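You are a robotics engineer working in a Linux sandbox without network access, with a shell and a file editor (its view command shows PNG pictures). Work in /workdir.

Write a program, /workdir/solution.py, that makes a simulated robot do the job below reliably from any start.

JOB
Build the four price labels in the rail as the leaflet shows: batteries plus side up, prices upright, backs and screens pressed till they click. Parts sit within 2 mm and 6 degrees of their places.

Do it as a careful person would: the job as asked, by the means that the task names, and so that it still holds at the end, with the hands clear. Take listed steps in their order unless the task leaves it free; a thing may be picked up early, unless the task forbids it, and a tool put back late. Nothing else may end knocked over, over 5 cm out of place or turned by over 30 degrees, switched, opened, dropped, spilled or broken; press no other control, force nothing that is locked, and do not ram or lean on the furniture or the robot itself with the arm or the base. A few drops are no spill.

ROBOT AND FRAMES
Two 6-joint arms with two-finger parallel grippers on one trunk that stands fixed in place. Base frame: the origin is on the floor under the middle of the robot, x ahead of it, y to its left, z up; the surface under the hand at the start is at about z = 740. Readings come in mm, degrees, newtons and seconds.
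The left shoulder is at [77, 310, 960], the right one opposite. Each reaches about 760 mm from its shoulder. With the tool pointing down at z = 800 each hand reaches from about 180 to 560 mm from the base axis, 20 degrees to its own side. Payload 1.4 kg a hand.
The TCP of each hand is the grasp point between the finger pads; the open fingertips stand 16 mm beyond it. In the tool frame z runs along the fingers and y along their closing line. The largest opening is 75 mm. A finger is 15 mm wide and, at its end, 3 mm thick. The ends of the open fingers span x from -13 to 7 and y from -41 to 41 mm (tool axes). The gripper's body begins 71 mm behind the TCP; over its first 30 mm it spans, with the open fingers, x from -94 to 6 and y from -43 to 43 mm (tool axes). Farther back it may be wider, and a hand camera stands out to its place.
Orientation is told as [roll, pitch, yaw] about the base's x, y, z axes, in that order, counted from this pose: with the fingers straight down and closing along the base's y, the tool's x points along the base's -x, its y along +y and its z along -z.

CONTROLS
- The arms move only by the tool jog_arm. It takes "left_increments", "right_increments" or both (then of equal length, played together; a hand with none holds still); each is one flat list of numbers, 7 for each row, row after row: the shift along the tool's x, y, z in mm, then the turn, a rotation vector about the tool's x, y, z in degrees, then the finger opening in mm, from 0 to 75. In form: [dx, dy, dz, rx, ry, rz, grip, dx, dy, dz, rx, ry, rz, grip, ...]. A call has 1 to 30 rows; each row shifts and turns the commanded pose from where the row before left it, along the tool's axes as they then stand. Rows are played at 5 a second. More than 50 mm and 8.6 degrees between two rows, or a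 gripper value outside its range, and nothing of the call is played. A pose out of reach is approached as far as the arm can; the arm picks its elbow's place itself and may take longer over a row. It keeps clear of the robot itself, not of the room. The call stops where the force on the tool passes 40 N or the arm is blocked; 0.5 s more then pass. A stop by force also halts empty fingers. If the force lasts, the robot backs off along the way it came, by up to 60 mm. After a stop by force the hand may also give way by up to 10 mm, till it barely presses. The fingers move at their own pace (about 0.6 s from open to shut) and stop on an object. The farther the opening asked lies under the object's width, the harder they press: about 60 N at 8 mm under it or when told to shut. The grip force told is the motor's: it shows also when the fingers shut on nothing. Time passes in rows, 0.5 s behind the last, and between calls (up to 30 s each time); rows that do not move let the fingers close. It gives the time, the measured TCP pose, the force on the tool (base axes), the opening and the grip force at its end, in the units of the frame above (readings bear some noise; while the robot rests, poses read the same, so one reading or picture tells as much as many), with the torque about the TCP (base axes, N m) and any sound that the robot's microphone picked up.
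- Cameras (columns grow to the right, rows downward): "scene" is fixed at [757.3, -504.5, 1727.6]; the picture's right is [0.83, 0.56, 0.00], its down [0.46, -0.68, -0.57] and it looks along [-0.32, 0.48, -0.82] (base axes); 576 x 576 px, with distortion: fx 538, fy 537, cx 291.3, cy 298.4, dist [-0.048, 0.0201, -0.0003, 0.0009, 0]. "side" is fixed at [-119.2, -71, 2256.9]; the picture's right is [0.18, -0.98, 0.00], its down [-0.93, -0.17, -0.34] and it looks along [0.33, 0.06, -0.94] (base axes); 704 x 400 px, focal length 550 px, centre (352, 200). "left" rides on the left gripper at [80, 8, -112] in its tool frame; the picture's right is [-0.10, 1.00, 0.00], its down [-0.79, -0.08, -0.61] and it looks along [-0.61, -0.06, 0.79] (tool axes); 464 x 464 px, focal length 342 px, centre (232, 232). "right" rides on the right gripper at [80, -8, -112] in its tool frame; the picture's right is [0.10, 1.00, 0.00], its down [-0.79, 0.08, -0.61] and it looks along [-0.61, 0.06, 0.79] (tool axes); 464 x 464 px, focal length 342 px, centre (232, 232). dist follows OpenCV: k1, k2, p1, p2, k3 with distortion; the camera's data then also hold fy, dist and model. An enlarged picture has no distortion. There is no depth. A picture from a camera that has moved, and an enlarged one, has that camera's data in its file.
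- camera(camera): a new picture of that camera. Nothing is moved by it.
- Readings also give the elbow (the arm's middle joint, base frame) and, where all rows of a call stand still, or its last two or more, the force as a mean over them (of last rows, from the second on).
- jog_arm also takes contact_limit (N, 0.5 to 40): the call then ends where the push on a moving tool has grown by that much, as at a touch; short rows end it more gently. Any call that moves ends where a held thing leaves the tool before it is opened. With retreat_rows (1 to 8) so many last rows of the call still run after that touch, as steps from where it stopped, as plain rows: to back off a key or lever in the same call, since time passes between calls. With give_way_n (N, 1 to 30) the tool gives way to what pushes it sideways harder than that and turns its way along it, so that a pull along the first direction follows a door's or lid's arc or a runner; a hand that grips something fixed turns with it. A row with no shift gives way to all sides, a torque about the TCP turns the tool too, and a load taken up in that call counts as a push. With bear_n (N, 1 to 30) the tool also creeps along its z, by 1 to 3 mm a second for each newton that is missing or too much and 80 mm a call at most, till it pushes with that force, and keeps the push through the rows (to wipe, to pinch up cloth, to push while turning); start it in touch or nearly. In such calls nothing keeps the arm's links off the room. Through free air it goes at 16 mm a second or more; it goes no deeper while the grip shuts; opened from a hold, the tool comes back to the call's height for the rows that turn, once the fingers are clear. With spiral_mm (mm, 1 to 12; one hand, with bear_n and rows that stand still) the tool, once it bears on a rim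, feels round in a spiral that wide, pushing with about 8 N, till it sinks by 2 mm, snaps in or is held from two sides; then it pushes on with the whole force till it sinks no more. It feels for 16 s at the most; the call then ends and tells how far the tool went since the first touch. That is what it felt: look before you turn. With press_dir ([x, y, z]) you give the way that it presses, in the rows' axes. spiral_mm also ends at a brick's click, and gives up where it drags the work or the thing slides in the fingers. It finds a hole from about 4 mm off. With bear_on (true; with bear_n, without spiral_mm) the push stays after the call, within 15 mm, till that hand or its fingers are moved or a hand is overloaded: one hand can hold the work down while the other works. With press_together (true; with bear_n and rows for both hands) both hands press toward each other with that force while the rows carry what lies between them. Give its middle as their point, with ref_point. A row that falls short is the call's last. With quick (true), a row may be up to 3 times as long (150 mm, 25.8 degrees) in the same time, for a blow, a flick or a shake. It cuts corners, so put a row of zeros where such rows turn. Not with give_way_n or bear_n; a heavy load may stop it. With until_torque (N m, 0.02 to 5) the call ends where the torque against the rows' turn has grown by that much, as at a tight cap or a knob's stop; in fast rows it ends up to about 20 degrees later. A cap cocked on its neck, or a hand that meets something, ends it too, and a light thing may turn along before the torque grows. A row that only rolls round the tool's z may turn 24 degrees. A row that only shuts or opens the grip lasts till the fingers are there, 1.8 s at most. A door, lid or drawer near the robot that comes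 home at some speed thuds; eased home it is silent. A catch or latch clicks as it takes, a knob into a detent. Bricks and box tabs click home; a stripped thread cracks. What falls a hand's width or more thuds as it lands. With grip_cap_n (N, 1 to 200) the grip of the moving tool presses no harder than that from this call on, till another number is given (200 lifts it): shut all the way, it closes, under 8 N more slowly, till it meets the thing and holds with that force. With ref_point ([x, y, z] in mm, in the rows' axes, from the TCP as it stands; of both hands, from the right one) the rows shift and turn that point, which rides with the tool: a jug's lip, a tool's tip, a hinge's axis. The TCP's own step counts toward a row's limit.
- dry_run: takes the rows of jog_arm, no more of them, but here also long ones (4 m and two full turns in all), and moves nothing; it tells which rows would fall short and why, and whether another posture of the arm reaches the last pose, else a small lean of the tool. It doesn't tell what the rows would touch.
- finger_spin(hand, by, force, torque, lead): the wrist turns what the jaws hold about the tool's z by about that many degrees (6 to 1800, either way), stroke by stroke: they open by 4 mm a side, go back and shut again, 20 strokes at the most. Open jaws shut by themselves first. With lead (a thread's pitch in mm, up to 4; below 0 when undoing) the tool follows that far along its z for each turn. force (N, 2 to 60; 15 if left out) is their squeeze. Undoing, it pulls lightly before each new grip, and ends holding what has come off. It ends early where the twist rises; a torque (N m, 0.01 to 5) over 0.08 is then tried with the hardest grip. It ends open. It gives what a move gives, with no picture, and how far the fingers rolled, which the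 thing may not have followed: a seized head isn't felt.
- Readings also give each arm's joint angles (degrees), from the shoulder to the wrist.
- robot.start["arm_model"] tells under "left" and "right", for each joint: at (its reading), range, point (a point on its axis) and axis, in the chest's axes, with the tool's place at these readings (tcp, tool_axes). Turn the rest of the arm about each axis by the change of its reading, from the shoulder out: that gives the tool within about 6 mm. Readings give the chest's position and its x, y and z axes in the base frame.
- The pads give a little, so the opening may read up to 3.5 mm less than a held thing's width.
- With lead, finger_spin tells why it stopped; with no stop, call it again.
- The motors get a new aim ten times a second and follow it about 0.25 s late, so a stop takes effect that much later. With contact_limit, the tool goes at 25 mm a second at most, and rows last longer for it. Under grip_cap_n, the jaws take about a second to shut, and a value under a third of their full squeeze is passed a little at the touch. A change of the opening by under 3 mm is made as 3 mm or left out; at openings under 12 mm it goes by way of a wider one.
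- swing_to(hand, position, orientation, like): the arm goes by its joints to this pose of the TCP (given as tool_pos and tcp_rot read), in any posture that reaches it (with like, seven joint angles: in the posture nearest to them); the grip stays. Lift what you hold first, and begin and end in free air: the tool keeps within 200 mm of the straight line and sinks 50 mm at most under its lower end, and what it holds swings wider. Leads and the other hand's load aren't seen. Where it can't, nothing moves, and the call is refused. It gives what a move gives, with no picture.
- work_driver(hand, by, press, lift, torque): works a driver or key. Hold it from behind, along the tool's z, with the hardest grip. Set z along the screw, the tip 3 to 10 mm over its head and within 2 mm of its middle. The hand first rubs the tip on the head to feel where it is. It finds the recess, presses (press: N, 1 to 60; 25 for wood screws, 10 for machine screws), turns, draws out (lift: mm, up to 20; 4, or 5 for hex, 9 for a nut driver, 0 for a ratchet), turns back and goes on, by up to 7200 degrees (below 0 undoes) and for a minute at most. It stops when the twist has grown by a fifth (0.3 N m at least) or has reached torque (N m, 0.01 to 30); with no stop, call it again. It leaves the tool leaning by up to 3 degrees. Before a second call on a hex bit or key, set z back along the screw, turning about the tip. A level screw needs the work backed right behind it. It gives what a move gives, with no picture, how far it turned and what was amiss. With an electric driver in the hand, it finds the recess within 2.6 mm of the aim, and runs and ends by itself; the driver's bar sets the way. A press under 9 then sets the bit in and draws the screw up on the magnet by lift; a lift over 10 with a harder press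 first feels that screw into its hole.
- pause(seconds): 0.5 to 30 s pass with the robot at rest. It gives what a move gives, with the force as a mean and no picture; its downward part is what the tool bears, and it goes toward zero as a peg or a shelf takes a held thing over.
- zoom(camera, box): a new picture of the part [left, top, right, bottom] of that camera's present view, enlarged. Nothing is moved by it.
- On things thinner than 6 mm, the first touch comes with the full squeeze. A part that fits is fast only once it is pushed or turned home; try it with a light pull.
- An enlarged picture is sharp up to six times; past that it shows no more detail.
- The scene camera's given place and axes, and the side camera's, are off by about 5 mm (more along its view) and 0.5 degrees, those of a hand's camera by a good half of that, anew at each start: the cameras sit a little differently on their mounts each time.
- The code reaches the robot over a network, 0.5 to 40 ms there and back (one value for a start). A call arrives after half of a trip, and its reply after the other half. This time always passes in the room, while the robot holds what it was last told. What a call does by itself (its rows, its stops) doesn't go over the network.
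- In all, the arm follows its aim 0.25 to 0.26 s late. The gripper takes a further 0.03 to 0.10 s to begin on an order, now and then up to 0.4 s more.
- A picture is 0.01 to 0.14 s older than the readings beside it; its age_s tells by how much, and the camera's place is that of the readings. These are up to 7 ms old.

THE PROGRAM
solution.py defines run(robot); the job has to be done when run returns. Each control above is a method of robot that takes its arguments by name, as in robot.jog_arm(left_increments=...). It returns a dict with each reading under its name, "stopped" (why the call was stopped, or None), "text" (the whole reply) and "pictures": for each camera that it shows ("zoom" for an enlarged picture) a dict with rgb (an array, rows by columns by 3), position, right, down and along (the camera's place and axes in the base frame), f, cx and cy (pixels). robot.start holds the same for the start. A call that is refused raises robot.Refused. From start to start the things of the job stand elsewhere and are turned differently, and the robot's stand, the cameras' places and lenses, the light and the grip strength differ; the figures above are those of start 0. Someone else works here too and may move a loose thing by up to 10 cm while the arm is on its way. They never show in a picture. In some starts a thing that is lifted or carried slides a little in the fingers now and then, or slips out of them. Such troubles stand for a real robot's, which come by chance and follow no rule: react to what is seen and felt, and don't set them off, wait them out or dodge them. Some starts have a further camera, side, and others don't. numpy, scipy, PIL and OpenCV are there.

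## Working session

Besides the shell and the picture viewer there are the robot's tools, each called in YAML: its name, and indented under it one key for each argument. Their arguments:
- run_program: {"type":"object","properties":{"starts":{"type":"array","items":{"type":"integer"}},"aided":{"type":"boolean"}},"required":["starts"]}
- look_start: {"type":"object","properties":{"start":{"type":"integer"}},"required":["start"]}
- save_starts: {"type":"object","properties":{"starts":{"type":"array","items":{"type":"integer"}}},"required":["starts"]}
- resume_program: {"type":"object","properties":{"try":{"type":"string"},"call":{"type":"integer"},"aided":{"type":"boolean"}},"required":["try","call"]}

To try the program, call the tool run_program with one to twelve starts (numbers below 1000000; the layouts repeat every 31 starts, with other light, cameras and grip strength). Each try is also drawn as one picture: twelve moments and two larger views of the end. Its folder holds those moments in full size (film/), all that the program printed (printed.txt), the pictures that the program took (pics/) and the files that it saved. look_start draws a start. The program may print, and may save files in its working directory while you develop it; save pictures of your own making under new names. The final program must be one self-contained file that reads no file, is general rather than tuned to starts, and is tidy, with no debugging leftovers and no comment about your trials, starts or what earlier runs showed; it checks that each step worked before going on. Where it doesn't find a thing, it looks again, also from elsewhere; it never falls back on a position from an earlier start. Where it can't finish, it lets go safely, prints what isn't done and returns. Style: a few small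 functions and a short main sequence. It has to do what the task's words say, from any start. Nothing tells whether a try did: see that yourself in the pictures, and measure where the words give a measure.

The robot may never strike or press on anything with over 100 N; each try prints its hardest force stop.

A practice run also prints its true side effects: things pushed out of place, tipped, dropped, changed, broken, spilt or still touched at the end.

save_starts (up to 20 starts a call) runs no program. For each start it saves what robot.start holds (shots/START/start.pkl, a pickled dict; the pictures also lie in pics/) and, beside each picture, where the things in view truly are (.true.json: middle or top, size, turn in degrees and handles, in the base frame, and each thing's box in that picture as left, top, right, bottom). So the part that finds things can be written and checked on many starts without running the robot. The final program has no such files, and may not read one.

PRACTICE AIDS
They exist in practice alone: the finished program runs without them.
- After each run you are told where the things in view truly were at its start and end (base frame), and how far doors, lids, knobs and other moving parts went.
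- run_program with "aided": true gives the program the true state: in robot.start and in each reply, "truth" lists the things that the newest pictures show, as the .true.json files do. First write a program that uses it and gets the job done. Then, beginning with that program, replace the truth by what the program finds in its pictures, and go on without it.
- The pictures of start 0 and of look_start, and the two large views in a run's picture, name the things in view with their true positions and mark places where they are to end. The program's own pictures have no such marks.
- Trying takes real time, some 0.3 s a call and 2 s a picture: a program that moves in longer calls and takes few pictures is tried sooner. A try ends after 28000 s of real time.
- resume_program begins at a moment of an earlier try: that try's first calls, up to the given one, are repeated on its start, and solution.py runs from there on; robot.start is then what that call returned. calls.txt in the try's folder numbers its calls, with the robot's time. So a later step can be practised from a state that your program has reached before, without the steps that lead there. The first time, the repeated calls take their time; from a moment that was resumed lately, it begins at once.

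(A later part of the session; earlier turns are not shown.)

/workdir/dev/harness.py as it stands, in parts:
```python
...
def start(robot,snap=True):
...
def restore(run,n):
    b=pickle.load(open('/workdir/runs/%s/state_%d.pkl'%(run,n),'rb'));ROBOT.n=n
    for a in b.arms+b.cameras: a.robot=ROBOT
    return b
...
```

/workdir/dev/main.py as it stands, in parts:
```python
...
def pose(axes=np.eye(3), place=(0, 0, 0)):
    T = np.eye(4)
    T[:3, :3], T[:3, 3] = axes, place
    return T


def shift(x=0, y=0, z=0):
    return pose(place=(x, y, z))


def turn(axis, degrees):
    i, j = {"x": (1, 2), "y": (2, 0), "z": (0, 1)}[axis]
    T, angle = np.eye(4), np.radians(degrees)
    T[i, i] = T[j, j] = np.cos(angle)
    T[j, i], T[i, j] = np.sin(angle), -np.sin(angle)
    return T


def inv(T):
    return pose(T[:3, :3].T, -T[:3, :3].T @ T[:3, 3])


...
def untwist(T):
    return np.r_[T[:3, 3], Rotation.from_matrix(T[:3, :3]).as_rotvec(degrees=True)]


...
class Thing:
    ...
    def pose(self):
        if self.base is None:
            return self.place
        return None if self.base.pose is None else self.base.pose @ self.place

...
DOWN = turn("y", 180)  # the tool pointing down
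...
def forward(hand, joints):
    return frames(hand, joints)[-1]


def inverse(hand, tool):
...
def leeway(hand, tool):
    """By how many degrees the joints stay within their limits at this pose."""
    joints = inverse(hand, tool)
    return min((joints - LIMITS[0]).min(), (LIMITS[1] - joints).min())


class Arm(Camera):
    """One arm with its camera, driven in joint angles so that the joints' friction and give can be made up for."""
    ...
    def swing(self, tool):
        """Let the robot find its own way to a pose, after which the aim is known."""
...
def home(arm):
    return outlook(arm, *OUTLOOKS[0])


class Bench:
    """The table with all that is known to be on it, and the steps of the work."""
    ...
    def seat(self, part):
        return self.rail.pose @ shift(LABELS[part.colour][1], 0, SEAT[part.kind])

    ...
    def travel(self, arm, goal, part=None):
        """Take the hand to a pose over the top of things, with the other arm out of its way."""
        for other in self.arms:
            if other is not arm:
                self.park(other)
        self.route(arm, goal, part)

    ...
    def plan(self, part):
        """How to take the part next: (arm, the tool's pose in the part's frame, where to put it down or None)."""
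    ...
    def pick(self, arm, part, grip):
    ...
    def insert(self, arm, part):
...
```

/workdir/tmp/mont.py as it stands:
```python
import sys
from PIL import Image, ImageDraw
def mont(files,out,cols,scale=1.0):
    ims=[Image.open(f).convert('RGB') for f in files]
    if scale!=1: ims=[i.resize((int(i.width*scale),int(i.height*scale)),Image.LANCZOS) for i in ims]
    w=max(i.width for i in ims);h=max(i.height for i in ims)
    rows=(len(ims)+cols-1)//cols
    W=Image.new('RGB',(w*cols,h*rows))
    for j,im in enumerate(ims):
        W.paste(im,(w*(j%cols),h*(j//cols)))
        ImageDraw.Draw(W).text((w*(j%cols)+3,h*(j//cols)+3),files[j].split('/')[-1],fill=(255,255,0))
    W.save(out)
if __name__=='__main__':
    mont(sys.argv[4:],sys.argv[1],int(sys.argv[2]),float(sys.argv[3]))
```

run_program:
  starts: [5,24,8,0]
  aided: true

```text
start 5: the program ran to its end; ended at 67 s after 55 calls; force stops 0; side effects: none; picture: runs/024_start5/film.png
truly, at the start (base frame, mm): label rail middle [471.0, -108.0, 751.0], turned -90.0 degrees; coin battery middle [565.0, 12.0, 759.0], turned -87.0 degrees; coin battery middle [568.0, -48.0, 759.0], turned -87.0 degrees; coin battery middle [570.0, -108.0, 759.0], turned -87.0 degrees; coin battery middle [573.0, -168.0, 759.0], turned -87.0 degrees; green label back middle [558.0, 204.0, 751.0], turned 171.0 degrees; green label screen middle [578.0, -288.0, 746.0], turned -121.0 degrees; white label back middle [456.0, 298.0, 751.0], turned 72.0 degrees; white label screen middle [338.0, -355.0, 746.0], turned 134.0 degrees; red label back middle [328.0, -93.0, 751.0], turned -97.0 degrees; red label screen middle [329.0, -483.0, 746.0], turned -33.0 degrees; yellow label back middle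 [448.0, 181.0, 751.0], turned -145.0 degrees; yellow label screen middle [682.0, -490.0, 746.0], turned 100.0 degrees; battery board middle [569.0, -78.0, 748.0], turned -87.0 degrees
truly, at the end (base frame, mm): label rail middle [471.0, -108.0, 751.0], turned -90.0 degrees; coin battery middle [565.0, 12.0, 759.0], turned -87.0 degrees; coin battery middle [568.0, -48.0, 759.0], turned -87.0 degrees; coin battery middle [570.0, -108.0, 759.0], turned -87.0 degrees; coin battery middle [573.0, -168.0, 759.0], turned -87.0 degrees; green label back middle [623.0, 178.0, 751.0], turned 171.0 degrees; green label screen middle [578.0, -288.0, 746.0], turned -121.0 degrees; white label back middle [456.0, 298.0, 751.0], turned 72.0 degrees; white label screen middle [338.0, -355.0, 746.0], turned 134.0 degrees; red label back middle [328.0, -93.0, 751.0], turned -97.0 degrees; red label screen middle [329.0, -483.0, 746.0], turned -33.0 degrees; yellow label back middle [448.0, 181.0, 751.0], turned -145.0 degrees; yellow label screen middle [682.0, -490.0, 746.0], turned 100.0 degrees
19:green back is not where it was expected.; 24:green back is not where it was expected.; 29:green back is not where it was expected.; 34:green back is not where it was expected.; 39:green back is not where it was expected.; 44:green back is not where it was expected.; 49:green back is not where it was expected.; 54:green back is not where it was expected.; 54:Stopping: green back is not found. Not built in: green back, white bac | 35 pictures, 96 s

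start 24: the program ran to its end; ended at 891 s after 430 calls; force stops 0; side effects: none; picture: runs/024_start24/film.png
truly, at the start (base frame, mm): label rail middle [451.0, -102.0, 751.0], turned 98.0 degrees; coin battery middle [559.0, -17.0, 759.0], turned -87.0 degrees; coin battery middle [562.0, -77.0, 759.0], turned -87.0 degrees; coin battery middle [565.0, -137.0, 759.0], turned -87.0 degrees; coin battery middle [568.0, -197.0, 759.0], turned -87.0 degrees; green label back middle [534.0, 376.0, 751.0], turned -164.0 degrees; green label screen middle [258.0, -234.0, 746.0], turned 67.0 degrees; white label back middle [665.0, 223.0, 751.0], turned 15.0 degrees; white label screen middle [758.0, -382.0, 746.0], turned -2.0 degrees; red label back middle [374.0, 205.0, 751.0], turned -43.0 degrees; red label screen middle [440.0, -395.0, 746.0], turned -164.0 degrees; yellow label back middle [544.0, 194.0, 751.0], turned -158.0 degrees; yellow label screen middle [501.0, -528.0, 746.0], turned 29.0 degrees; battery board middle [563.0, -107.0, 748.0], turned -87.0 degrees
truly, at the end (base frame, mm): label rail middle [451.0, -102.0, 751.0], turned 98.0 degrees; coin battery middle [557.0, -18.0, 759.0], turned -89.0 degrees; coin battery middle [558.0, -78.0, 759.0], turned -89.0 degrees; coin battery middle [337.0, -119.0, 743.0], turned 171.0 degrees; coin battery middle [471.0, -250.0, 774.0], turned 96.0 degrees; green label back middle [471.0, -250.0, 767.0], turned -83.0 degrees; green label screen middle [258.0, -234.0, 746.0], turned 67.0 degrees; white label back middle [457.0, -147.0, 767.0], turned -82.0 degrees; white label screen middle [758.0, -382.0, 746.0], turned -2.0 degrees; red label back middle [444.0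, -50.0, 767.0], turned -83.0 degrees; red label screen middle [440.0, -395.0, 746.0], turned -164.0 degrees; yellow label back middle [433.0, 41.0, 767.0], turned 98.0 degrees; yellow label screen middle [501.0, -528.0, 746.0], turned 29.0 degrees; battery board middle [558.0, -108.0, 748.0], turned -89.0 degrees
90:press; 116:WRONG yellow back [ 0.1 -2.1  0.   0.   0. ]; 167:white battery can't be lined up with its seat.; 204:white battery can't be lined up with its seat.; 241:white battery can't be lined up with its seat.; 278:white battery can't be lined up with its seat.; 315:white battery can't be lined up with its seat.; 352:white battery can't be lined up with its seat.; 389:white battery can't be lined up with its seat.; 425:white battery can't be lined up with its seat.; 429:Stopping: white battery is not in its seat. Not built in: white batter | 88 pictures, 735 s

start 8: the program ran to its end; ended at 217 s after 117 calls; force stops 0; side effects: none; picture: runs/024_start8/film.png
truly, at the start (base frame, mm): label rail middle [469.0, 97.0, 751.0], turned -92.0 degrees; coin battery middle [569.0, 178.0, 759.0], turned -87.0 degrees; coin battery middle [572.0, 118.0, 759.0], turned -87.0 degrees; coin battery middle [575.0, 58.0, 759.0], turned -87.0 degrees; coin battery middle [579.0, -2.0, 759.0], turned -87.0 degrees; green label back middle [479.0, 392.0, 751.0], turned 34.0 degrees; green label screen middle [549.0, -215.0, 746.0], turned -156.0 degrees; white label back middle [724.0, 447.0, 751.0], turned 134.0 degrees; white label screen middle [257.0, -321.0, 746.0], turned -4.0 degrees; red label back middle [438.0, 504.0, 751.0], turned 106.0 degrees; red label screen middle [338.0, 39.0, 746.0], turned -70.0 degrees;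 yellow label back middle [370.0, 324.0, 751.0], turned 94.0 degrees; yellow label screen middle [432.0, -238.0, 746.0], turned 59.0 degrees; battery board middle [574.0, 88.0, 748.0], turned -87.0 degrees; leaflet middle [736.0, 109.0, 873.0], turned -97.0 degrees
truly, at the end (base frame, mm): label rail middle [469.0, 97.0, 751.0], turned -92.0 degrees; coin battery middle [569.0, 178.0, 759.0], turned -87.0 degrees; coin battery middle [572.0, 118.0, 759.0], turned -87.0 degrees; coin battery middle [575.0, 58.0, 759.0], turned -87.0 degrees; coin battery middle [579.0, -2.0, 759.0], turned -87.0 degrees; green label back middle [476.0, 247.0, 767.0], turned -93.0 degrees; green label screen middle [549.0, -215.0, 746.0], turned -156.0 degrees; white label back middle [510.0, 387.0, 751.0], turned 129.0 degrees; white label screen middle [257.0, -321.0, 746.0], turned -4.0 degrees; red label back middle [438.0, 504.0, 751.0], turned 106.0 degrees; red label screen middle [338.0, 39.0, 746.0], turned -70.0 degrees; yellow label back middle [370.0, 324.0, 751.0], turned 94.0 degrees; yellow label screen middle [432.0, -238.0, 746.0], turned 59.0 degrees; end cap middle [443.0, -607.0, 754.0], turned 0.0 degrees
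35:drag; 44:left arm stopped in row 4 (left hand): arm was blocked; commanded pose; 47:drag; 67:fingers missed white back.; 71:drag; 77:left arm stopped in row 12 (left hand): arm was blocked; commanded pos; 80:drag; 96:fingers missed white back.; 107:fingers missed white back.; 113:left arm stopped in row 13 (left hand): arm was blocked; commanded pos; 116:Stopping: white back is not in its seat. Not built in: white back, red | 37 pictures, 197 s

start 0: the program ran to its end; ended at 584 s after 304 calls; force stops 0; side effects: none; picture: runs/024_start0/film.png
truly, at the start (base frame, mm): label rail middle [418.0, 57.0, 751.0], turned 87.0 degrees; coin battery middle [527.0, 159.0, 759.0], turned -96.0 degrees; coin battery middle [520.0, 99.0, 759.0], turned -96.0 degrees; coin battery middle [514.0, 39.0, 759.0], turned -96.0 degrees; coin battery middle [508.0, -20.0, 759.0], turned -96.0 degrees; green label back middle [339.0, 515.0, 751.0], turned 3.0 degrees; green label screen middle [590.0, -199.0, 746.0], turned -173.0 degrees; white label back middle [596.0, 484.0, 751.0], turned -120.0 degrees; white label screen middle [331.0, -222.0, 746.0], turned 10.0 degrees; red label back middle [261.0, 327.0, 751.0], turned 90.0 degrees; red label screen middle [197.0, -284.0, 746.0], turned -62.0 degrees; yellow label back middle [498.0, 431.0, 751.0], turned 129.0 degrees; yellow label screen middle [450.0, -437.0, 746.0], turned 150.0 degrees; battery board middle [517.0, 69.0, 748.0], turned -96.0 degrees; leaflet middle [686.0, 74.0, 873.0], turned -91.0 degrees
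truly, at the end (base frame, mm): label rail middle [418.0, 57.0, 751.0], turned 88.0 degrees; coin battery middle [424.0, 202.0, 774.0], turned -93.0 degrees; coin battery middle [420.0, 109.0, 774.0], turned 100.0 degrees; coin battery middle [416.0, 12.0, 774.0], turned -48.0 degrees; coin battery middle [411.0, -93.0, 774.0], turned -150.0 degrees; green label back middle [411.0, -93.0, 767.0], turned -93.0 degrees; green label screen middle [291.0, -5.0, 746.0], turned 150.0 degrees; white label back middle [416.0, 11.0, 767.0], turned 87.0 degrees; white label screen middle [331.0, -222.0, 746.0], turned 10.0 degrees; red label back middle [420.0, 109.0, 767.0], turned 87.0 degrees; red label screen middle [197.0, -284.0, 746.0], turned -62.0 degrees; yellow label back middle [424.0, 201.0, 767.0], turned -93.0 degrees; yellow label screen middle [450.0, -437.0, 746.0], turned 150.0 degrees; end cap middle [393.0, -657.0, 754.0], turned 0.0 degrees; battery board middle [516.0, 69.0, 748.0], turned -96.0 degrees
57:white back can't be lined up with its seat.; 117:press; 222:fingers missed green screen.; 235:fingers missed green screen.; 248:fingers missed green screen.; 261:fingers missed green screen.; 274:fingers missed green screen.; 287:fingers missed green screen.; 300:fingers missed green screen.; 302:Stopping: green screen is not found. Not built in: green screen, white | 78 pictures, 478 s
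```

```bash
cd /workdir; cut -c1-190 runs/024_start5/log.txt | head -32; echo; grep -n "" runs/024_start0/log.txt | sed -n '/PLAN green label.s screen/,$p' | head -32 | cut -d: -f2- | cut -c1-190
```

```text
[2 2] calib 0.71 [ 79.1 5.7 -112.1 -28.4 -31.5 91.6]
[4 3] calib 0.45 [ 79. -11.1 -108.2 -30.7 -27.7 81.2]
[4 3] scan scene ['rail', 'board', 'leaflet', "green label's back"]
[6 3] found rail 0.64 [ 460.9 -107.3 739.8 -89.8] true [([471.0, -108.0, 751.0], -90.0, 0)]
[7 3] found green label's back 0.66 [546.7 199.7 741.7 -8.9] true [([558.0, 204.0, 751.0], 171.0, 0)]
[8 3] found green label's screen 0.86 [ 568.5 -287.7 739.8 -120.9] true [([578.0, -288.0, 746.0], -121.0, 0)]
[9 3] found red label's back 0.77 [318.2 -94. 742.3 83.3] true [([328.0, -93.0, 751.0], -97.0, 0)]
[10 3] found red label's screen 0.93 [ 320.3 -483.8 743.7 -33.3] true [([329.0, -483.0, 746.0], -33.0, 0)]
[11 3] found yellow label's back 0.70 [437.2 180.2 740.4 35.1] true [([448.0, 181.0, 751.0], -145.0, 0)]
[12 3] found yellow label's screen 0.95 [ 672.5 -489.3 739.8 100.4] true [([682.0, -490.0, 746.0], 100.0, 0)]
[13 3] found board 0.64 [558.8 -75.8 738.1 92.8] true [([569.0, -78.0, 748.0], -87.0, 0)]
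[14 3] found white label's back 0.72 [444.8 296.3 741. 72.3] true [([456.0, 298.0, 751.0], 72.0, 0)]
[15 3] found white label's screen 0.95 [ 328.6 -357.1 744.3 133.6] true [([338.0, -355.0, 746.0], 134.0, 0)]
[15 3] PLAN green label's back [546.7 199.7 740. -8.9] true [([558.0, 204.0, 751.0], 171.0, 0)] ('left', 'tilt 10', None)
[17 26] am [ 3. 0.8 3. -0.1 0.5 0. ]
[18 28] am [-2.9 0.2 -0.2 0.1 -0.4 0. ]
[19 28] !! Trying again: the green label's back is not where it was expected.
[19 28] scan scene ["green label's back"]
[21 28] found green label's back 0.71 [611.7 172.3 741.7 171.1] true [([623.0, 178.0, 751.0], 171.0, 0)]
[21 28] PLAN green label's back [611.7 172.3 740. -8.9] true [([623.0, 178.0, 751.0], 171.0, 0)] ('left', 'tilt 30', None)
[23 33] am [ 0.9 -0.5 -0.8 -0.1 0.1 -0.2]
[24 33] !! Trying again: the green label's back is not where it was expected.
[24 33] scan scene ["green label's back"]
[26 33] found green label's back 0.60 [611.9 173.5 740.8 170.8] true [([623.0, 178.0, 751.0], 171.0, 0)]
[26 33] PLAN green label's back [611.9 173.5 740. -9.2] true [([623.0, 178.0, 751.0], 171.0, 0)] ('left', 'tilt 30', None)
[28 38] am [ 1.1 0.2 -1.6 0.1 -0. 0.3]
[29 38] !! Trying again: the green label's back is not where it was expected.
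[29 38] scan scene ["green label's back"]
[31 38] found green label's back 0.61 [611.9 172.9 741.1 -9.1] true [([623.0, 178.0, 751.0], 171.0, 0)]
[31 38] PLAN green label's back [611.9 172.9 740. -9.1] true [([623.0, 178.0, 751.0], 171.0, 0)] ('left', 'tilt 30', None)
[33 43] am [-0.7 0.2 0.7 -0.1 0.1 -0.2]
[34 43] !! Trying again: the green label's back is not where it was expected.

[202 403] PLAN green label's screen [ 585.5 -192.4 740. -172.6] true [([590.0, -199.0, 746.0], -173.0, 0)] ('right', 'tilt 20', array([290., 0., 740., 150.]))
[205 416] am [ 1.4 -2.1 1.1 0.5 0.3 -0.4]
[206 416] sight green label's screen 0.90 [-7.9 7.4 -3.7 0.1 0.1 -0.1]
[207 419] am [ 1.3 -0.9 1.1 0.1 0.2 -0. ]
[208 420] grip 43.0
[210 425] push 3 off [ -8.8 0.5 -28.7 -0.2 0.4 0.4] F [-1.3, -1.5, 1.7]
[212 428] PLAN green label's screen [290. 0. 740. 150.] true [([291.0, -5.0, 746.0], 150.0, 0)] ('right', 'tilt 0', None)
[215 438] am [ -1.2 -7.3 -38. 1.8 -0.2 0.2]
[216 440] am [ -1.3 -1.6 -27.9 0.8 -0.2 -0. ]
[217 442] am [ -0.1 2.5 -20.8 -0.2 -0. 0.2]
[218 442] sight green label's screen 0.92 [-5. 0.3 2.2 -0.1 0.2 -0.5]
[219 445] am [ -0.2 6.1 -16.9 -1.1 0.1 -0.1]
[220 447] am [ 0.2 5.4 -16.8 -1. -0.1 -0.1]
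[221 449] am [ 0.1 5.3 -16.8 -1. -0. -0. ]
[222 451] grip 0.0
[222 451] !! Trying again: the fingers missed the green label's screen.
[224 454] scan scene ["green label's screen"]
[226 454] found green label's screen 0.88 [287.7 -0. 739.9 149.5] true [([291.0, -5.0, 746.0], 150.0, 0)]
[226 454] PLAN green label's screen [287.7 -0. 740. 149.5] true [([291.0, -5.0, 746.0], 150.0, 0)] ('right', 'tilt 0', None)
[228 458] am [ 0.1 3.5 -17.9 -0.8 -0.1 0. ]
[229 460] am [ 0.8 3.6 -17.3 -1. 0.1 0.2]
[230 463] am [ 0.1 3.5 -18.3 -0.6 -0. -0.1]
[231 463] sight green label's screen 0.94 [-6.3 -1.1 0.3 -0.1 0.1 0.1]
[232 465] am [ -0.5 5.5 -16.9 -1.1 0. 0.1]
[233 468] am [ -0.6 4.4 -17.2 -0.9 -0.1 0.1]
[234 470] am [ 0.1 4.4 -18.1 -1. 0.1 -0. ]
[235 471] grip 0.0
[235 471] !! Trying again: the fingers missed the green label's screen.
[237 474] scan scene ["green label's screen"]
[239 474] found green label's screen 0.88 [287.7 -0. 739.9 149.5] true [([291.0, -5.0, 746.0], 150.0, 0)]
[239 474] PLAN green label's screen [287.7 -0. 740. 149.5] true [([291.0, -5.0, 746.0], 150.0, 0)] ('right', 'tilt 0', None)
[241 479] am [ 0.3 3.6 -17.8 -0.9 0. -0. ]
```

```bash
cd /workdir; python tmp/ov.py 024_start5 4 320 19 24; cp tmp/m.png tmp/m2.png; grep -E "sight green label.s screen" runs/024_start0/log.txt | head -3
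```

```text
[206 416] sight green label's screen 0.90 [-7.9 7.4 -3.7 0.1 0.1 -0.1]
[218 442] sight green label's screen 0.92 [-5. 0.3 2.2 -0.1 0.2 -0.5]
[231 463] sight green label's screen 0.94 [-6.3 -1.1 0.3 -0.1 0.1 0.1]
```

```bash
cd /workdir; ls runs/024_start0/film | head -20; python - <<'E'
import sys;sys.path.insert(0,'tmp')
from mont import mont
import glob
f=sorted(glob.glob('runs/024_start0/film/*'))
mont(['tmp/m2.png'],'tmp/m3.png',1,1)
mont([f[9],f[10]],'tmp/m.png',2,1)
E
grep -n "" runs/024_start0/calls.txt | sed -n '219,221p' | cut -c1-400
```

```text
00_0s.png
01_29s.png
02_55s.png
03_89s.png
04_123s.png
05_155s.png
06_198s.png
07_262s.png
08_330s.png
09_410s.png
10_495s.png
11_584s.png
219:219 444.8 s jog_arm
220:220 446.9 s jog_arm
221:221 449.1 s jog_arm
```

View /workdir/tmp/m.png

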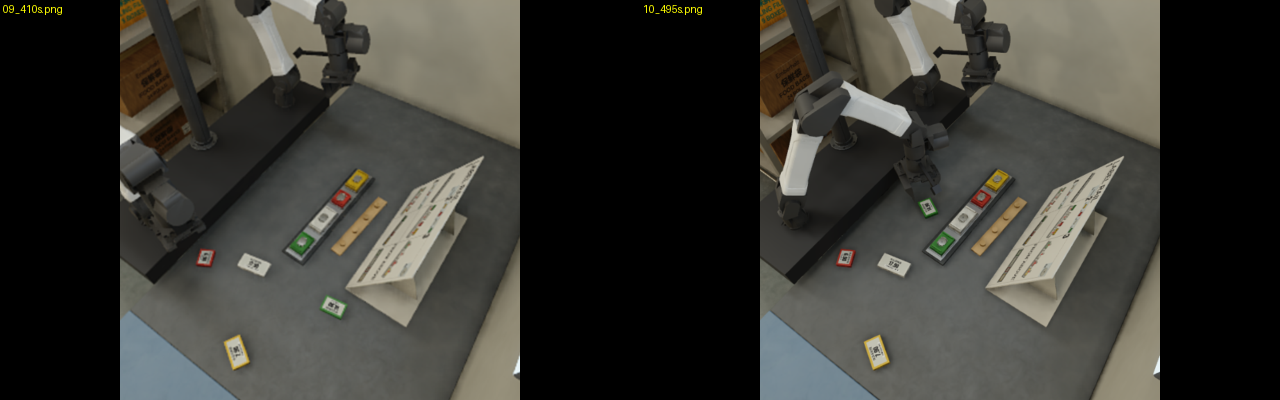

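View /workdir/tmp/m2.png

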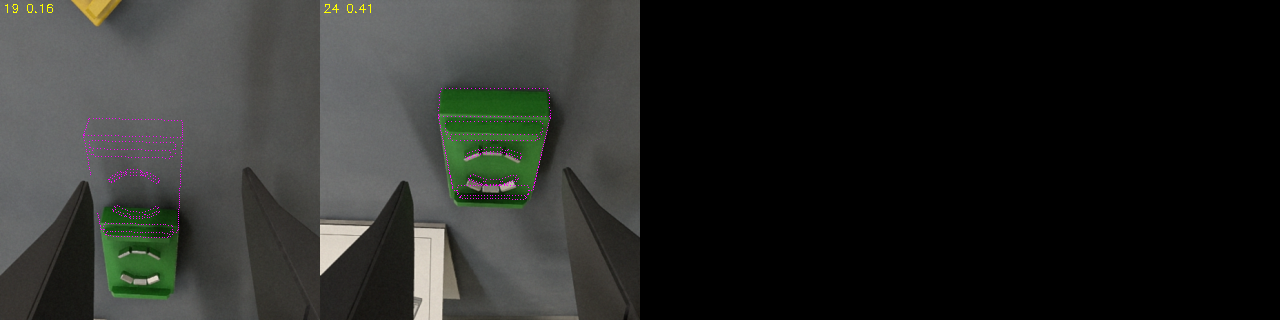

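```bash
cd /workdir; sed -n '/PLAN white label.s back/,$p' runs/024_start8/log.txt | cut -c1-175 | head -48; echo; sed -n '/PLAN white label.s battery/,$p' runs/024_start24/log.txt | cut -c1-175 | head -40
```

```text
[35 58] PLAN white label's back [717. 445. 740. 133.4] true [([724.0, 447.0, 751.0], 134.0, 0)] None
[35 58] drag left [38.1 20.1 30. ] [10.2 72.4 45.4 32.1 -1.1 88.1] [-97.7 -21.5 0. ]
[37 65] am [ 0.1 -0.3 0.5 0.2 0.1 0.2]
[38 65] sight white label's back 0.73 [-22.5 -24.5 -1. -0.3 0.4 2. ]
[39 69] am [ 0.9 -9.5 -0.3 -1. -0.2 -0.2]
[40 71] am [ 2.7 -44.7 22. 4.3 0.5 0.1]
[41 74] am [ 0.4 -12.2 -2.2 -0.1 -0.1 0.2]
[42 75] push 4 off [ 0.2 -15.9 -2.3 0.7 0. 0.6] F [-4.8, -1.3, 5.6]
[44 80] reply stopped in row 4 (left hand): the arm was blocked; the commanded pose is now the measured one ['stops so far: 1']
[44 80] !! Trying again: the left arm stopped in row 4 (left hand): the arm was blocked; the commanded pose is now the measured one.
[45 82] reply ['stops so far: 1']
[46 83] reply ['stops so far: 1']
[47 83] reply ['stops so far: 1']
[47 83] PLAN white label's back [747.9 445.5 740. 135.4] true [([724.0, 447.0, 751.0], 134.0, 0)] None
[47 83] drag left [41.2 20.6 28.5] [ 18.8 74. 48.3 17.9 4.4 -84.7] [-97.8 -20.7 0. ]
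[48 91] reply ['stops so far: 1']
[49 91] reply ['stops so far: 1']
[50 94] reply ['stops so far: 1']
[50 94] am [-0.1 -8.1 -6.3 0.4 -0.1 0.3]
[51 96] reply ['stops so far: 1']
[51 96] am [-0.1 -2.2 -1.3 0. -0.1 -0.2]
[52 96] sight white label's back 0.76 [-4. -0.7 0.7 0.4 0.4 -0. ]
[53 99] reply ['stops so far: 1']
[53 99] am [-0.1 3.2 0. -0.5 0.3 0. ]
[54 102] reply ['stops so far: 1']
[54 102] am [-1.3 0.7 0.8 -0.2 -0.1 0. ]
[55 103] reply ['stops so far: 1']
[55 103] push 4 off [-1. -4.2 -2.1 0.7 -0.5 0.2] F [-0.5, 0.8, 7.4]
[56 106] reply ['stops so far: 1']
[57 108] reply ['stops so far: 1']
[57 108] scan scene ["white label's back"]
[59 108] found white label's back 0.72 [623.5 416.8 741.9 134.5] true [([630.0, 419.0, 751.0], 134.0, 0)]
[59 108] PLAN white label's back [623.5 416.8 740. -45.5] true [([630.0, 419.0, 751.0], 134.0, 0)] ('left', 'tilt 40', None)
[60 117] reply ['stops so far: 1']
[61 119] reply ['stops so far: 1']
[61 119] am [-4.2 1.3 -1.4 -0.3 -0.3 0.3]
[62 122] reply ['stops so far: 1']
[62 122] am [-1.4 -0.2 0.4 0.1 -0.1 0.1]
[63 122] sight white label's back 0.74 [20.1 19.3 -1.7 -1.5 0.8 1.2]
[64 126] reply ['stops so far: 1']
[64 126] am [ 34.8 -20.3 23.8 2.7 2. -2.4]
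[65 128] reply ['stops so far: 1']
[65 128] am [ 13.2 -11.7 6.4 1. 0.5 -0.8]
[66 130] reply ['stops so far: 1']
[66 130] am [-10.9 1.5 -11.4 -1.8 -1.4 1.5]
[67 132] reply ['stops so far: 1']
[67 132] grip 23.3
[67 132] !! Trying again: the fingers missed the white label's back.

[136 273] PLAN white label's battery [ 556.4 -136.9 757. 123.3] true [([558.0, -17.0, 759.0], -88.0, 0), ([560.0, -77.0, 759.0], -88.0, 0), ([562.0, -137.0, 759.0], -88.0, 0),
[138 279] am [-1.3 2.1 -0.7 1.7 2. -0.4]
[139 279] sight board 0.65 [ 1.1 -3.9 3. 0. -0. -0.8]
[139 279] on base white label's battery 0.54 [-1.3 0.8 -0. -0. 0. -0. ]
[140 283] am [-1.7 6.3 10.1 0.3 0.5 -0.2]
[141 285] am [-0.1 6.4 8.6 0.4 0.6 -0.1]
[142 287] am [0.6 5. 7.3 0.7 0.5 0.1]
[143 289] grip 22.9
[145 294] am [1.9 2.7 6.8 1.1 0.2 0. ]
[146 296] am [ 1.8 2.9 8.1 1. 0.3 -0.3]
[147 299] am [1.5 3. 6.9 1.3 0.3 0.1]
[148 299] held 0.85 [-1. 0.3 11.5 -0. 0.1 0. ] over seat [ 1. 3. 10. -1.3 0.3 -0.1] true [ 1.6 7.3 13. 151. 1. ]
[148 299] sight rail 0.74 [-0.3 -3.7 -2.6 0. -0. -0.3]
[149 302] am [ 3.1 1.8 -0.1 1.5 0.4 0. ]
[150 305] am [ 2.6 0.4 -0.7 1.5 0.4 -0.1]
[151 307] am [ 2.9 0.9 -0.8 1.4 0.4 0. ]
[152 307] held 0.91 [-1.1 0.2 11.5 -0. 0.1 0. ] over seat [-3. 0.6 9.7 -1.4 0.5 -0.1] true [ -3.4 0.9 10. 151. 1. ]
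[152 307] sight rail 0.74 [-0.3 -0.2 0.2 0. -0. 0. ]
[153 310] am [ 2.5 0.1 -0.5 1.2 0.4 -0.1]
[154 312] am [ 2.9 0.9 -0.4 1.6 0.2 -0. ]
[155 314] am [ 3.4 1.2 -0.3 1.2 0.5 0.1]
[156 314] held 0.91 [-1.1 0.1 11.6 -0. 0.2 0. ] over seat [-3.5 0.9 9.3 -1.2 0.6 -0.1] true [ -4.3 1. 10. 151. 1. ]
[156 314] sight rail 0.74 [ 0.2 0.3 -0.1 0. -0. -0. ]
[157 317] am [2.4 2.6 0.2 1.2 0.4 0. ]
[158 319] am [ 1.5 0.7 -0.2 1.4 0.3 -0.2]
[159 322] am [3.7 2.4 0. 1. 0.5 0. ]
[160 322] held 0.93 [-1.2 0. 11.6 -0. 0.2 0. ] over seat [-3.8 2.2 8.9 -1. 0.5 -0.1] true [ -4.1 3. 10. 151. 0. ]
[160 322] sight rail 0.74 [-0.2 0. 0.1 0. -0. 0.1]
[161 324] am [3.1 1.5 0.1 1.4 0. 0.2]
[162 327] am [2.3 1.4 0.3 1.6 0.2 0.2]
[163 329] am [ 1.8 0.3 -0.5 1.3 0.4 -0.2]
[164 329] held 0.91 [-1.1 0. 11.7 -0. 0.3 0. ] over seat [-1.9 0.1 9.4 -1.3 0.5 0.2] true [ -2.4 0.7 10. 151. 1. ]
[164 329] sight rail 0.74 [ 0.2 0. -0. 0. -0. 0. ]
[165 332] am [ 4.2 1.1 0. 1.2 0.3 -0.1]
[166 334] am [1.4 1.7 0.4 1.5 0.3 0. ]
[167 337] am [ 2.3 1. -0.6 1.6 0.3 0.1]
[167 337] !! Trying again: the white label's battery can't be lined up with its seat.
[169 344] push 3 off [-0.9 -1. -5.4 -1.6 -0.8 0.4] F [-1.4, 0.1, 16.0]
[171 348] PLAN white label's battery [ 350. -180. 740. 0.] true [([557.0, -18.0, 759.0], -89.0, 0), ([558.0, -78.0, 759.0], -89.0, 0), ([354.0, -182.0, 743.0], 150.0, 0), ([47
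[173 353] am [-1.9 -3.2 7.2 -0.4 -1.4 -0.1]
```

```bash
cd /workdir; grep PLAN runs/024_start24/log.txt | sed 's/true \[.*\] (/(/' | head -12; cat > tmp/st.py <<'E'
import sys,pickle;sys.path[:0]=['dev','tmp']
from harness import *
for n in sys.argv[2:]:
    b=pickle.load(open('runs/%s/state_%s.pkl'%(sys.argv[1],n),'rb'))
    for a in b.arms: print(n,a.hand,'joints',a.joints,'zero',a.zero,'sag',a.sag,'trail',a.trail)
    p=[p for p in b.parts if p in b.things][0];a,g,s=b.plan(p)
    if a: print(p,a.hand,'pick',inverse(a.hand,p.pose@g),'put',inverse(a.hand,b.seat(p)@g))
E
ls runs/024_start24/*.pkl | tr '\n' ' '; python tmp/st.py 024_start24 136 171 208; python tmp/st.py 024_start0 212; python tmp/st.py 024_start8 35 59; sed -n '/PLAN white label.s back/,/PLAN red/p' runs/024_start0/log.txt | cut -c1-150 | sed -n '5,32p'
```

```text
[18 3] PLAN green label's back [537. 363.9 740. 15.5] ('left', 'tilt 10', array([330., 0., 740., 0.]))
[27 54] PLAN green label's back [330. 0. 740. 0.] ('right', 'tilt 0', None)
[46 89] PLAN white label's back [ 666. 214. 740. -165.] ('left', 'tilt 40', None)
[66 131] PLAN red label's back [378.5 195.4 740. 136.9] ('left', 'tilt 20', None)
[100 187] PLAN yellow label's back [ 545.5 187.6 740. -157.9] ('left', 'tilt 10', None)
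[116 229] PLAN green label's battery [ 569.8 -205.4 757. -87.2] ('right', 'tilt 0', None)
[136 273] PLAN white label's battery [ 556.4 -136.9 757. 123.3] ('right', 'tilt 0', None)
[171 348] PLAN white label's battery [ 350. -180. 740. 0.] ('right', 'tilt 0', None)
[208 426] PLAN white label's battery [ 330. -120. 740. 30.] ('right', 'tilt 0', None)
[245 503] PLAN white label's battery [ 330. -120. 740. 30.] ('right', 'tilt 0', None)
[282 580] PLAN white label's battery [ 330. -120. 740. 30.] ('right', 'tilt 0', None)
[319 658] PLAN white label's battery [ 330. -120. 740. 30.] ('right', 'tilt 0', None)
runs/024_start24/fits.pkl runs/024_start24/state_100.pkl runs/024_start24/state_116.pkl runs/024_start24/state_136.pkl runs/024_start24/state_171.pkl runs/024_start24/state_18.pkl runs/024_start24/state_208.pkl runs/024_start24/state_245.pkl runs/024_start24/state_27.pkl runs/024_start24/state_282.pkl runs/024_start24/state_319.pkl runs/024_start24/state_356.pkl runs/024_start24/state_393.pkl runs/024_start24/state_46.pkl runs/024_start24/state_66.pkl 136 left joints [  7.5 -21.3 123.6  68.9  -1.1  -7.5] zero [ 0.   0.1  0.6  1.6 -2.7  0.9] sag [-0.  -0.3 -0.1  0.4 -0.1 -0. ] trail [ 0.3 -0.2 -0.8  1.3  0.6 -0.8]
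136 right joints [ 13.3  35.5  95.8  45.   -0.1 -84.4] zero [ 0.  -0.2  0.3  0.7 -0.2 -0. ] sag [ 0.  -0.1  0.4 -0.2 -0.3  0.5] trail [-0.3 -1.4 -0.3  0.7 -1.   1.3]
white label's battery right pick [  23.2   67.8   46.5   65.6   -0.  -100.1] put [ 27.4  45.7  85.7  48.6   0.  -70.9]
171 left joints [  7.5 -21.3 123.6  68.9  -1.1  -7.5] zero [ 0.   0.1  0.6  1.6 -2.7  0.9] sag [-0.  -0.3 -0.1  0.4 -0.1 -0. ] trail [ 0.3 -0.2 -0.8  1.3  0.6 -0.8]
171 right joints [ 18.8  30.3 114.4  31.7  -2.8  19.8] zero [ 0.  -0.2  0.3  0.7 -0.2 -0. ] sag [-0.9  1.5 -1.5  1.5 -1.5  0. ] trail [-1.2  0.5 -2.2  2.4 -2.1  0.8]
white label's battery right pick [ 19.7  36.3 111.8  31.9   0.   19.7] put [ 27.2  46.3  84.6  49.1  -0.  -71. ]
208 left joints [  7.5 -21.3 123.6  68.9  -1.1  -7.5] zero [ 0.   0.1  0.6  1.6 -2.7  0.9] sag [-0.  -0.3 -0.1  0.4 -0.1 -0. ] trail [ 0.3 -0.2 -0.8  1.3  0.6 -0.8]
208 right joints [ 32.5  30.  113.9  29.5   1.9   2.5] zero [ 0.  -0.1  0.2  0.6 -0.2 -0. ] sag [-0.9  1.5 -1.5  1.5 -1.5  0.3] trail [-1.2  0.5 -2.2  2.4 -0.8 -0.5]
white label's battery right pick [ 33.2  38.5 107.7  33.8   0.    3.2] put [ 27.2  46.4  84.4  49.2  -0.  -70.9]
212 left joints [  7.2 -21.6 123.5  68.5  -1.5  -7.4] zero [ 0.   0.1  0.5  0.7  1.8 -0.4] sag [-0.1  0.1 -0.2  0.   0.1 -0.1] trail [ 0.2  0.2 -0.9  0.9 -0.5  0.7]
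212 right joints [55.2 27.1 99.  50.6 19.1 85.5] zero [ 0.  -0.3 -0.2 -0.3 -0.2 -0. ] sag [ 0.  -1.2  0.2 -0.2 -0.  -0.2] trail [ 0.3 -2.3 -0.5  0.7 -0.7  0.6]
green label's screen right pick [ 59.5  38.4 106.2  35.4   0.  -90.5] put [ 35.7  43.1  89.   47.9  -0.  -51.1]
35 left joints [-13.6  45.8  80.   54.   -1.7  78.2] zero [ 0.   0.5 -1.5 -3.8  0.7  0. ] sag [-0.1 -0.3  0.   0.1 -0.1  0. ] trail [-0.4 -1.7 -0.7  1.  -0.8  0.8]
35 right joints [ -6.9 -21.1 122.5  70.7   1.2   9.8] zero [0. 0. 0. 0. 0. 0.] sag [0. 0. 0. 0. 0. 0.] trail [0. 0. 0. 0. 0. 0.]
59 left joints [ 19.7  46.5  92.6  -0.    5.1 -83.6] zero [ 0.   0.2 -1.4 -3.3  0.2  0.4] sag [-0.2 -0.4 -0.3 -0.1 -0.1 -0.3] trail [ 0.1 -1.8 -1.   0.8  0.5  0.5]
59 right joints [ -6.9 -21.1 122.5  70.7   1.2   9.8] zero [0. 0. 0. 0. 0. 0.] sag [0. 0. 0. 0. 0. 0.] trail [0. 0. 0. 0. 0. 0.]
white label's back left pick [18.9 69.3 48.7 42.  35.4 57.9] put [-10.3  47.9  85.7  38.4  39.3  77.6]
[40 74] am [-0.8 0.2 0.7 -0.1 0.1 -0.1]
[41 76] grip 42.6
[44 86] am [-0. -1.2 -1.2 -0.2 0. 0.3]
[45 86] held 0.72 [ 11.5 0. 23.1 -47. 0.1 -173.7] over seat [ 1.3 1. 22.8 -0.2 -0.3 -0.2] true [ 1.1 -2.4 19. 1. 2. ]
[45 86] sight rail 0.59 [ 0.7 3.2 1.3 0. -0. -0.2]
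[46 89] am [ 0.5 0.7 -0.1 -0.3 0. 0.1]
[47 89] held 0.73 [ 11.6 0.1 23. -47.1 0.1 -173.7] over seat [ 0.6 -0.8 9.9 -0.3 -0.1 0.1] true [ 1. -0.4 7. 1. 2. ]
[47 89] sight rail 0.51 [-5.4 -0.3 -0.4 0. -0. 0.1]
[48 92] am [ 0.7 0. -0.4 0.1 0.1 -0.1]
[49 92] held 0.73 [ 11.8 0.2 22.4 -47.5 0.1 -173.5] over seat [ 1.4 -0.1 10.3 0.2 -0.4 -0.1] true [-4. -0.6 7. 1. 1. ]
[49 92] sight rail 0.55 [ 5.5 0.3 0.5 0. 0. -0.1]
[50 95] am [-2. 0.4 0.3 -0. 0.1 0.2]
[51 97] am [-0.1 -1.4 0.8 0.1 -0.2 -0. ]
[52 99] am [-0. 0.6 0.7 -0.1 0.1 0.1]
[53 99] held 0.73 [ 11.9 0.2 22.3 -47.6 0.2 -173.5] over seat [-0.2 -0.6 9.5 -0.1 -0.1 -0. ] true [-1. -0.5 7. 1. 1. ]
[53 99] sight rail 0.52 [-5.4 -0.2 -0.6 0. 0. 0.2]
[54 102] am [ 2.2 1.3 -0.9 -0.5 -0.1 -0.1]
[55 105] am [ 0.3 -0.2 -0.6 0.3 0.1 -0. ]
[56 105] held 0.72 [ 12.1 0.3 22. -47.6 0.3 -173.5] over seat [ 0.8 0.2 10.5 0.3 -0.1 -0.2] true [-5.1 0.3 7. 1. 1. ]
[56 105] sight rail 0.55 [ 5.2 0.4 0.5 0. -0. -0.1]
[57 108] am [-1.3 -0.7 0.2 0.2 0.1 -0. ]
[57 108] !! Trying again: the white label's back can't be lined up with its seat.
[59 114] push 3 off [-7. 1.8 -3.3 -0.3 -1. 0.7] F [0.1, 0.0, 8.6]
[61 116] PLAN white label's back [ 250. -140. 740. 60.] true [([262.0, -140.0, 751.0], 60.0, 0)] ('right', 'tilt 0', None)
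[65 130] am [-0.7 2.8 -0.6 -0.5 -0.2 0.1]
[66 130] sight white label's back 0.77 [ 4.7 -11.9 -0. 0.1 0.8 0.5]
[67 133] am [ 1.1 0.9 0.5 -0.3 0.6 0.2]
[68 134] grip 43.0
```

```bash
cd /workdir; cat > solution.py <<'E'
import sys; sys.path.insert(0,'/workdir/dev')
from harness import *
import harness as H
def run(robot):
    robot=start(robot,False);b=restore('024_start0',202);p=b.parts[8]
    a,g,s=b.plan(p);b.pick(a,p,g)
    jog=Arm.jog
    def spy(self,rows,**o):
        d=robot.dry_run(**{self.hand+'_increments':rows});print('DRY',d['text'][:900],[k for k in d])
        jog(self,rows,**o);print([l for l in self.reply['text'].split('\n') if not l.startswith(('left','chest'))],list(self.reply)[-6:],untwist(inv(self.aim)@self.read))
    Arm.jog=spy
    play=Arm.play
    Arm.play=lambda s,aims:(print(np.array(aims).round().astype(int)[::2].tolist()),play(s,aims))
    b.travel(a,shift(z=14)@s@inv(a.held),p)
E
```

```text
(no output)
```

resume_program:
  try: "024_start0"
  call: 202
  aided: true

```text
start 0: the program ran to its end; ended at 426 s after 9 calls; force stops 0; side effects: el front green is still touched; picture: runs/025_start0/film.png
truly, at the start (base frame, mm): label rail middle [418.0, 57.0, 751.0], turned 87.0 degrees; coin battery middle [527.0, 159.0, 759.0], turned -96.0 degrees; coin battery middle [520.0, 99.0, 759.0], turned -96.0 degrees; coin battery middle [514.0, 39.0, 759.0], turned -96.0 degrees; coin battery middle [508.0, -20.0, 759.0], turned -96.0 degrees; green label back middle [339.0, 515.0, 751.0], turned 3.0 degrees; green label screen middle [590.0, -199.0, 746.0], turned -173.0 degrees; white label back middle [596.0, 484.0, 751.0], turned -120.0 degrees; white label screen middle [331.0, -222.0, 746.0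], turned 10.0 degrees; red label back middle [261.0, 327.0, 751.0], turned 90.0 degrees; red label screen middle [197.0, -284.0, 746.0], turned -62.0 degrees; yellow label back middle [498.0, 431.0, 751.0], turned 129.0 degrees; yellow label screen middle [450.0, -437.0, 746.0], turned 150.0 degrees; battery board middle [517.0, 69.0, 748.0], turned -96.0 degrees; leaflet middle [686.0, 74.0, 873.0], turned -91.0 degrees
truly, at the end (base frame, mm): label rail middle [418.0, 57.0, 751.0], turned 88.0 degrees; coin battery middle [424.0, 202.0, 774.0], turned -93.0 degrees; coin battery middle [420.0, 109.0, 774.0], turned 100.0 degrees; coin battery middle [416.0, 12.0, 774.0], turned -48.0 degrees; coin battery middle [411.0, -93.0, 774.0], turned -150.0 degrees; green label back middle [411.0, -93.0, 767.0], turned -93.0 degrees; green label screen middle [288.0, -2.0, 775.0], turned 150.0 degrees; white label back middle [416.0, 11.0, 767.0], turned 87.0 degrees; white label screen middle [331.0, -222.0, 746.0], turned 10.0 degrees; red label back middle [420.0, 109.0, 767.0], turned 87.0 degrees; red label screen middle [197.0, -284.0, 746.0], turned -62.0 degrees; yellow label back middle [424.0, 201.0, 767.0], turned -93.0 degrees; yellow label screen middle [450.0, -437.0, 746.0], turned 150.0 degrees; battery board middle [516.0, 69.0, 748.0], turned -96.0 degrees; leaflet middle [687.0, 74.0, 873.0], turned -91.0 degrees
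[[11, 61, 54, 42, 0, 4], [11, 58, 51, 48, 0, 4], [12, 55, 56, 47, 2, 7], [17, 47, 72, 42, 5, 18], [23, 40, 83, 40, 8, 30], [30, 35, 92, 39, 11, 43], [39, 31, 99, 41, 14, 58], [48, 29, 102, 44, 18, 73], [56, 29, 103, 46, 20, 86], [56, 33, 105, 40, 20, 86], [56, 36, 106, 36, 20, 86], [56, 36, 106, 36, 20, 86]]
DRY right hand would fall short: row 21, 22 (row 21: the arm would meet the robot's body; short by 5.0 mm and 0.0 degrees; no clear posture reaches the last pose from here; it does with the tool turned by [-12.0, 7.0, -5.0] degrees about the base axes) ['stopped', 'text', 'right hand would fall short', 'truth', 'pictures']
['time: 426.1', 'right_tool_pos: [284.5, 1.3, 787.2]', 'right_tcp_rot: [-0.7, -19.3, -29.8]', 'right_contact_force: [0.0, 0.0, 2.8]', 'right_wrist_torque: [0.02, 0.1, 0.03]', 'right_finger_gap: 43.0', 'right_finger_force: 59.7', 'right_joint angles: [55.4, 34.4, 0.0, 104.5, 40.2, 109.3, 85.2]', 'right_elbow: [156.1, -160.9, 1177.9]', "right hand out of reach, approached as far as the arm can: row 21 (row 21: the arm would meet the robot's body; short by 6.0 mm and 0.0 degrees)", "right joints allow a turn about the tool's z of: [30.0, 0.0]"] ['right hand out of reach, approached as far as the arm can', "right joints allow a turn about the tool's z of", 'chest position', 'chest axes', 'truth', 'pictures'] [ -4.9   0.3 -16.4   0.3   1.4  -0.4]
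```

```bash
cd /workdir; cat > solution.py <<'E'
import sys; sys.path.insert(0,'/workdir/dev')
from harness import *
import harness as H
def run(robot):
    b=Bench(robot);rng=np.random.default_rng(int(robot.start['left_tool_pos'][0]*10));out=[]
    for a in b.arms: a.swing(home(a))
    for a in b.arms:
        sg=1 if a.hand=='left' else -1
        a.swing(shift(380,sg*200,900)@DOWN)
        n=0
        while n<450:
            x=rng.uniform(185,300) if n%2 else rng.uniform(250,720)
            T=shift(x,sg*rng.uniform(-320,600),rng.uniform(752,880))@turn('z',rng.uniform(-180,180))@turn('y',-rng.uniform(-25,42))@DOWN
            j=inverse(a.hand,T)
            if leeway(a.hand,T)<-6 or j[2]<22 or (n%4==0 and leeway(a.hand,T)>12): continue
            mid=forward(a.hand,inverse(a.hand,shift(380,T[1,3]/2+sg*100,900)@DOWN)*.5+j*.5) if x>300 else forward(a.hand,np.r_[inverse(a.hand,shift(110,0,20)@T)[:3],inverse(a.hand,shift(110,0,20)@T)[3:].clip(-75,75)])
            rows=[*untwist(inv(a.aim)@mid).tolist(),50,*untwist(inv(mid)@T).tolist(),50]
            try: t=robot.dry_run(**{a.hand+'_increments':rows})['text']
            except robot.Refused as e: t='REFUSED '+str(e)
            out.append((a.hand,T,j,t));n+=1
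        a.swing(home(a))
    pickle.dump(out,open('probe.pkl','wb'))
E
```

```text
(no output)
```

run_program:
  starts: [0,7]
  aided: true

```text
start 0: the program ran to its end; ended at 16 s after 906 calls; force stops 0; side effects: none; picture: runs/026_start0/film.png
truly, at the start (base frame, mm): label rail middle [418.0, 57.0, 751.0], turned 87.0 degrees; coin battery middle [527.0, 159.0, 759.0], turned -96.0 degrees; coin battery middle [520.0, 99.0, 759.0], turned -96.0 degrees; coin battery middle [514.0, 39.0, 759.0], turned -96.0 degrees; coin battery middle [508.0, -20.0, 759.0], turned -96.0 degrees; green label back middle [339.0, 515.0, 751.0], turned 3.0 degrees; green label screen middle [590.0, -199.0, 746.0], turned -173.0 degrees; white label back middle [596.0, 484.0, 751.0], turned -120.0 degrees; white label screen middle [331.0, -222.0, 746.0], turned 10.0 degrees; red label back middle [261.0, 327.0, 751.0], turned 90.0 degrees; red label screen middle [197.0, -284.0, 746.0], turned -62.0 degrees; yellow label back middle [498.0, 431.0, 751.0], turned 129.0 degrees; yellow label screen middle [450.0, -437.0, 746.0], turned 150.0 degrees; battery board middle [517.0, 69.0, 748.0], turned -96.0 degrees; leaflet middle [686.0, 74.0, 873.0], turned -91.0 degrees
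truly, at the end (base frame, mm): label rail middle [418.0, 57.0, 751.0], turned 87.0 degrees; coin battery middle [527.0, 159.0, 759.0], turned -96.0 degrees; coin battery middle [520.0, 99.0, 759.0], turned -96.0 degrees; coin battery middle [514.0, 39.0, 759.0], turned -96.0 degrees; coin battery middle [508.0, -20.0, 759.0], turned -96.0 degrees; green label back middle [339.0, 515.0, 751.0], turned 3.0 degrees; green label screen middle [590.0, -199.0, 746.0], turned -173.0 degrees; white label back middle [596.0, 484.0, 751.0], turned -120.0 degrees; white label screen middle [331.0, -222.0, 746.0], turned 10.0 degrees; red label back middle [261.0, 327.0, 751.0], turned 90.0 degrees; red label screen middle [197.0, -284.0, 746.0], turned -62.0 degrees; yellow label back middle [498.0, 431.0, 751.0], turned 129.0 degrees; yellow label screen middle [450.0, -437.0, 746.0], turned 150.0 degrees; end cap middle [393.0, -657.0, 754.0], turned 0.0 degrees; battery board middle [517.0, 69.0, 748.0], turned -96.0 degrees

start 7: the program ran to its end; ended at 11 s after 906 calls; force stops 0; side effects: none; picture: runs/026_start7/film.png
truly, at the start (base frame, mm): label rail middle [420.0, 54.0, 751.0], turned -89.0 degrees; coin battery middle [522.0, 154.0, 759.0], turned -78.0 degrees; coin battery middle [534.0, 96.0, 759.0], turned -78.0 degrees; coin battery middle [546.0, 37.0, 759.0], turned -78.0 degrees; coin battery middle [558.0, -22.0, 759.0], turned -78.0 degrees; green label back middle [495.0, 527.0, 751.0], turned 133.0 degrees; green label screen middle [297.0, -401.0, 746.0], turned -130.0 degrees; white label back middle [309.0, 216.0, 751.0], turned 124.0 degrees; white label screen middle [667.0, -194.0, 746.0], turned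 -160.0 degrees; red label back middle [210.0, 449.0, 751.0], turned 61.0 degrees; red label screen middle [372.0, -220.0, 746.0], turned 84.0 degrees; yellow label back middle [292.0, 96.0, 751.0], turned 30.0 degrees; yellow label screen middle [264.0, -97.0, 746.0], turned 5.0 degrees; battery board middle [540.0, 66.0, 748.0], turned -78.0 degrees; leaflet middle [714.0, 157.0, 873.0], turned -96.0 degrees
truly, at the end (base frame, mm): label rail middle [420.0, 54.0, 751.0], turned -89.0 degrees; coin battery middle [522.0, 154.0, 759.0], turned -78.0 degrees; coin battery middle [534.0, 96.0, 759.0], turned -78.0 degrees; coin battery middle [546.0, 37.0, 759.0], turned -78.0 degrees; coin battery middle [558.0, -22.0, 759.0], turned -78.0 degrees; green label back middle [495.0, 527.0, 751.0], turned 133.0 degrees; green label screen middle [297.0, -401.0, 746.0], turned -130.0 degrees; white label back middle [309.0, 216.0, 751.0], turned 124.0 degrees; white label screen middle [667.0, -194.0, 746.0], turned -160.0 degrees; red label back middle [210.0, 449.0, 751.0], turned 61.0 degrees; red label screen middle [372.0, -220.0, 746.0], turned 84.0 degrees; yellow label back middle [292.0, 96.0, 751.0], turned 30.0 degrees; yellow label screen middle [264.0, -97.0, 746.0], turned 5.0 degrees; end cap middle [393.0, -657.0, 754.0], turned 0.0 degrees
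```

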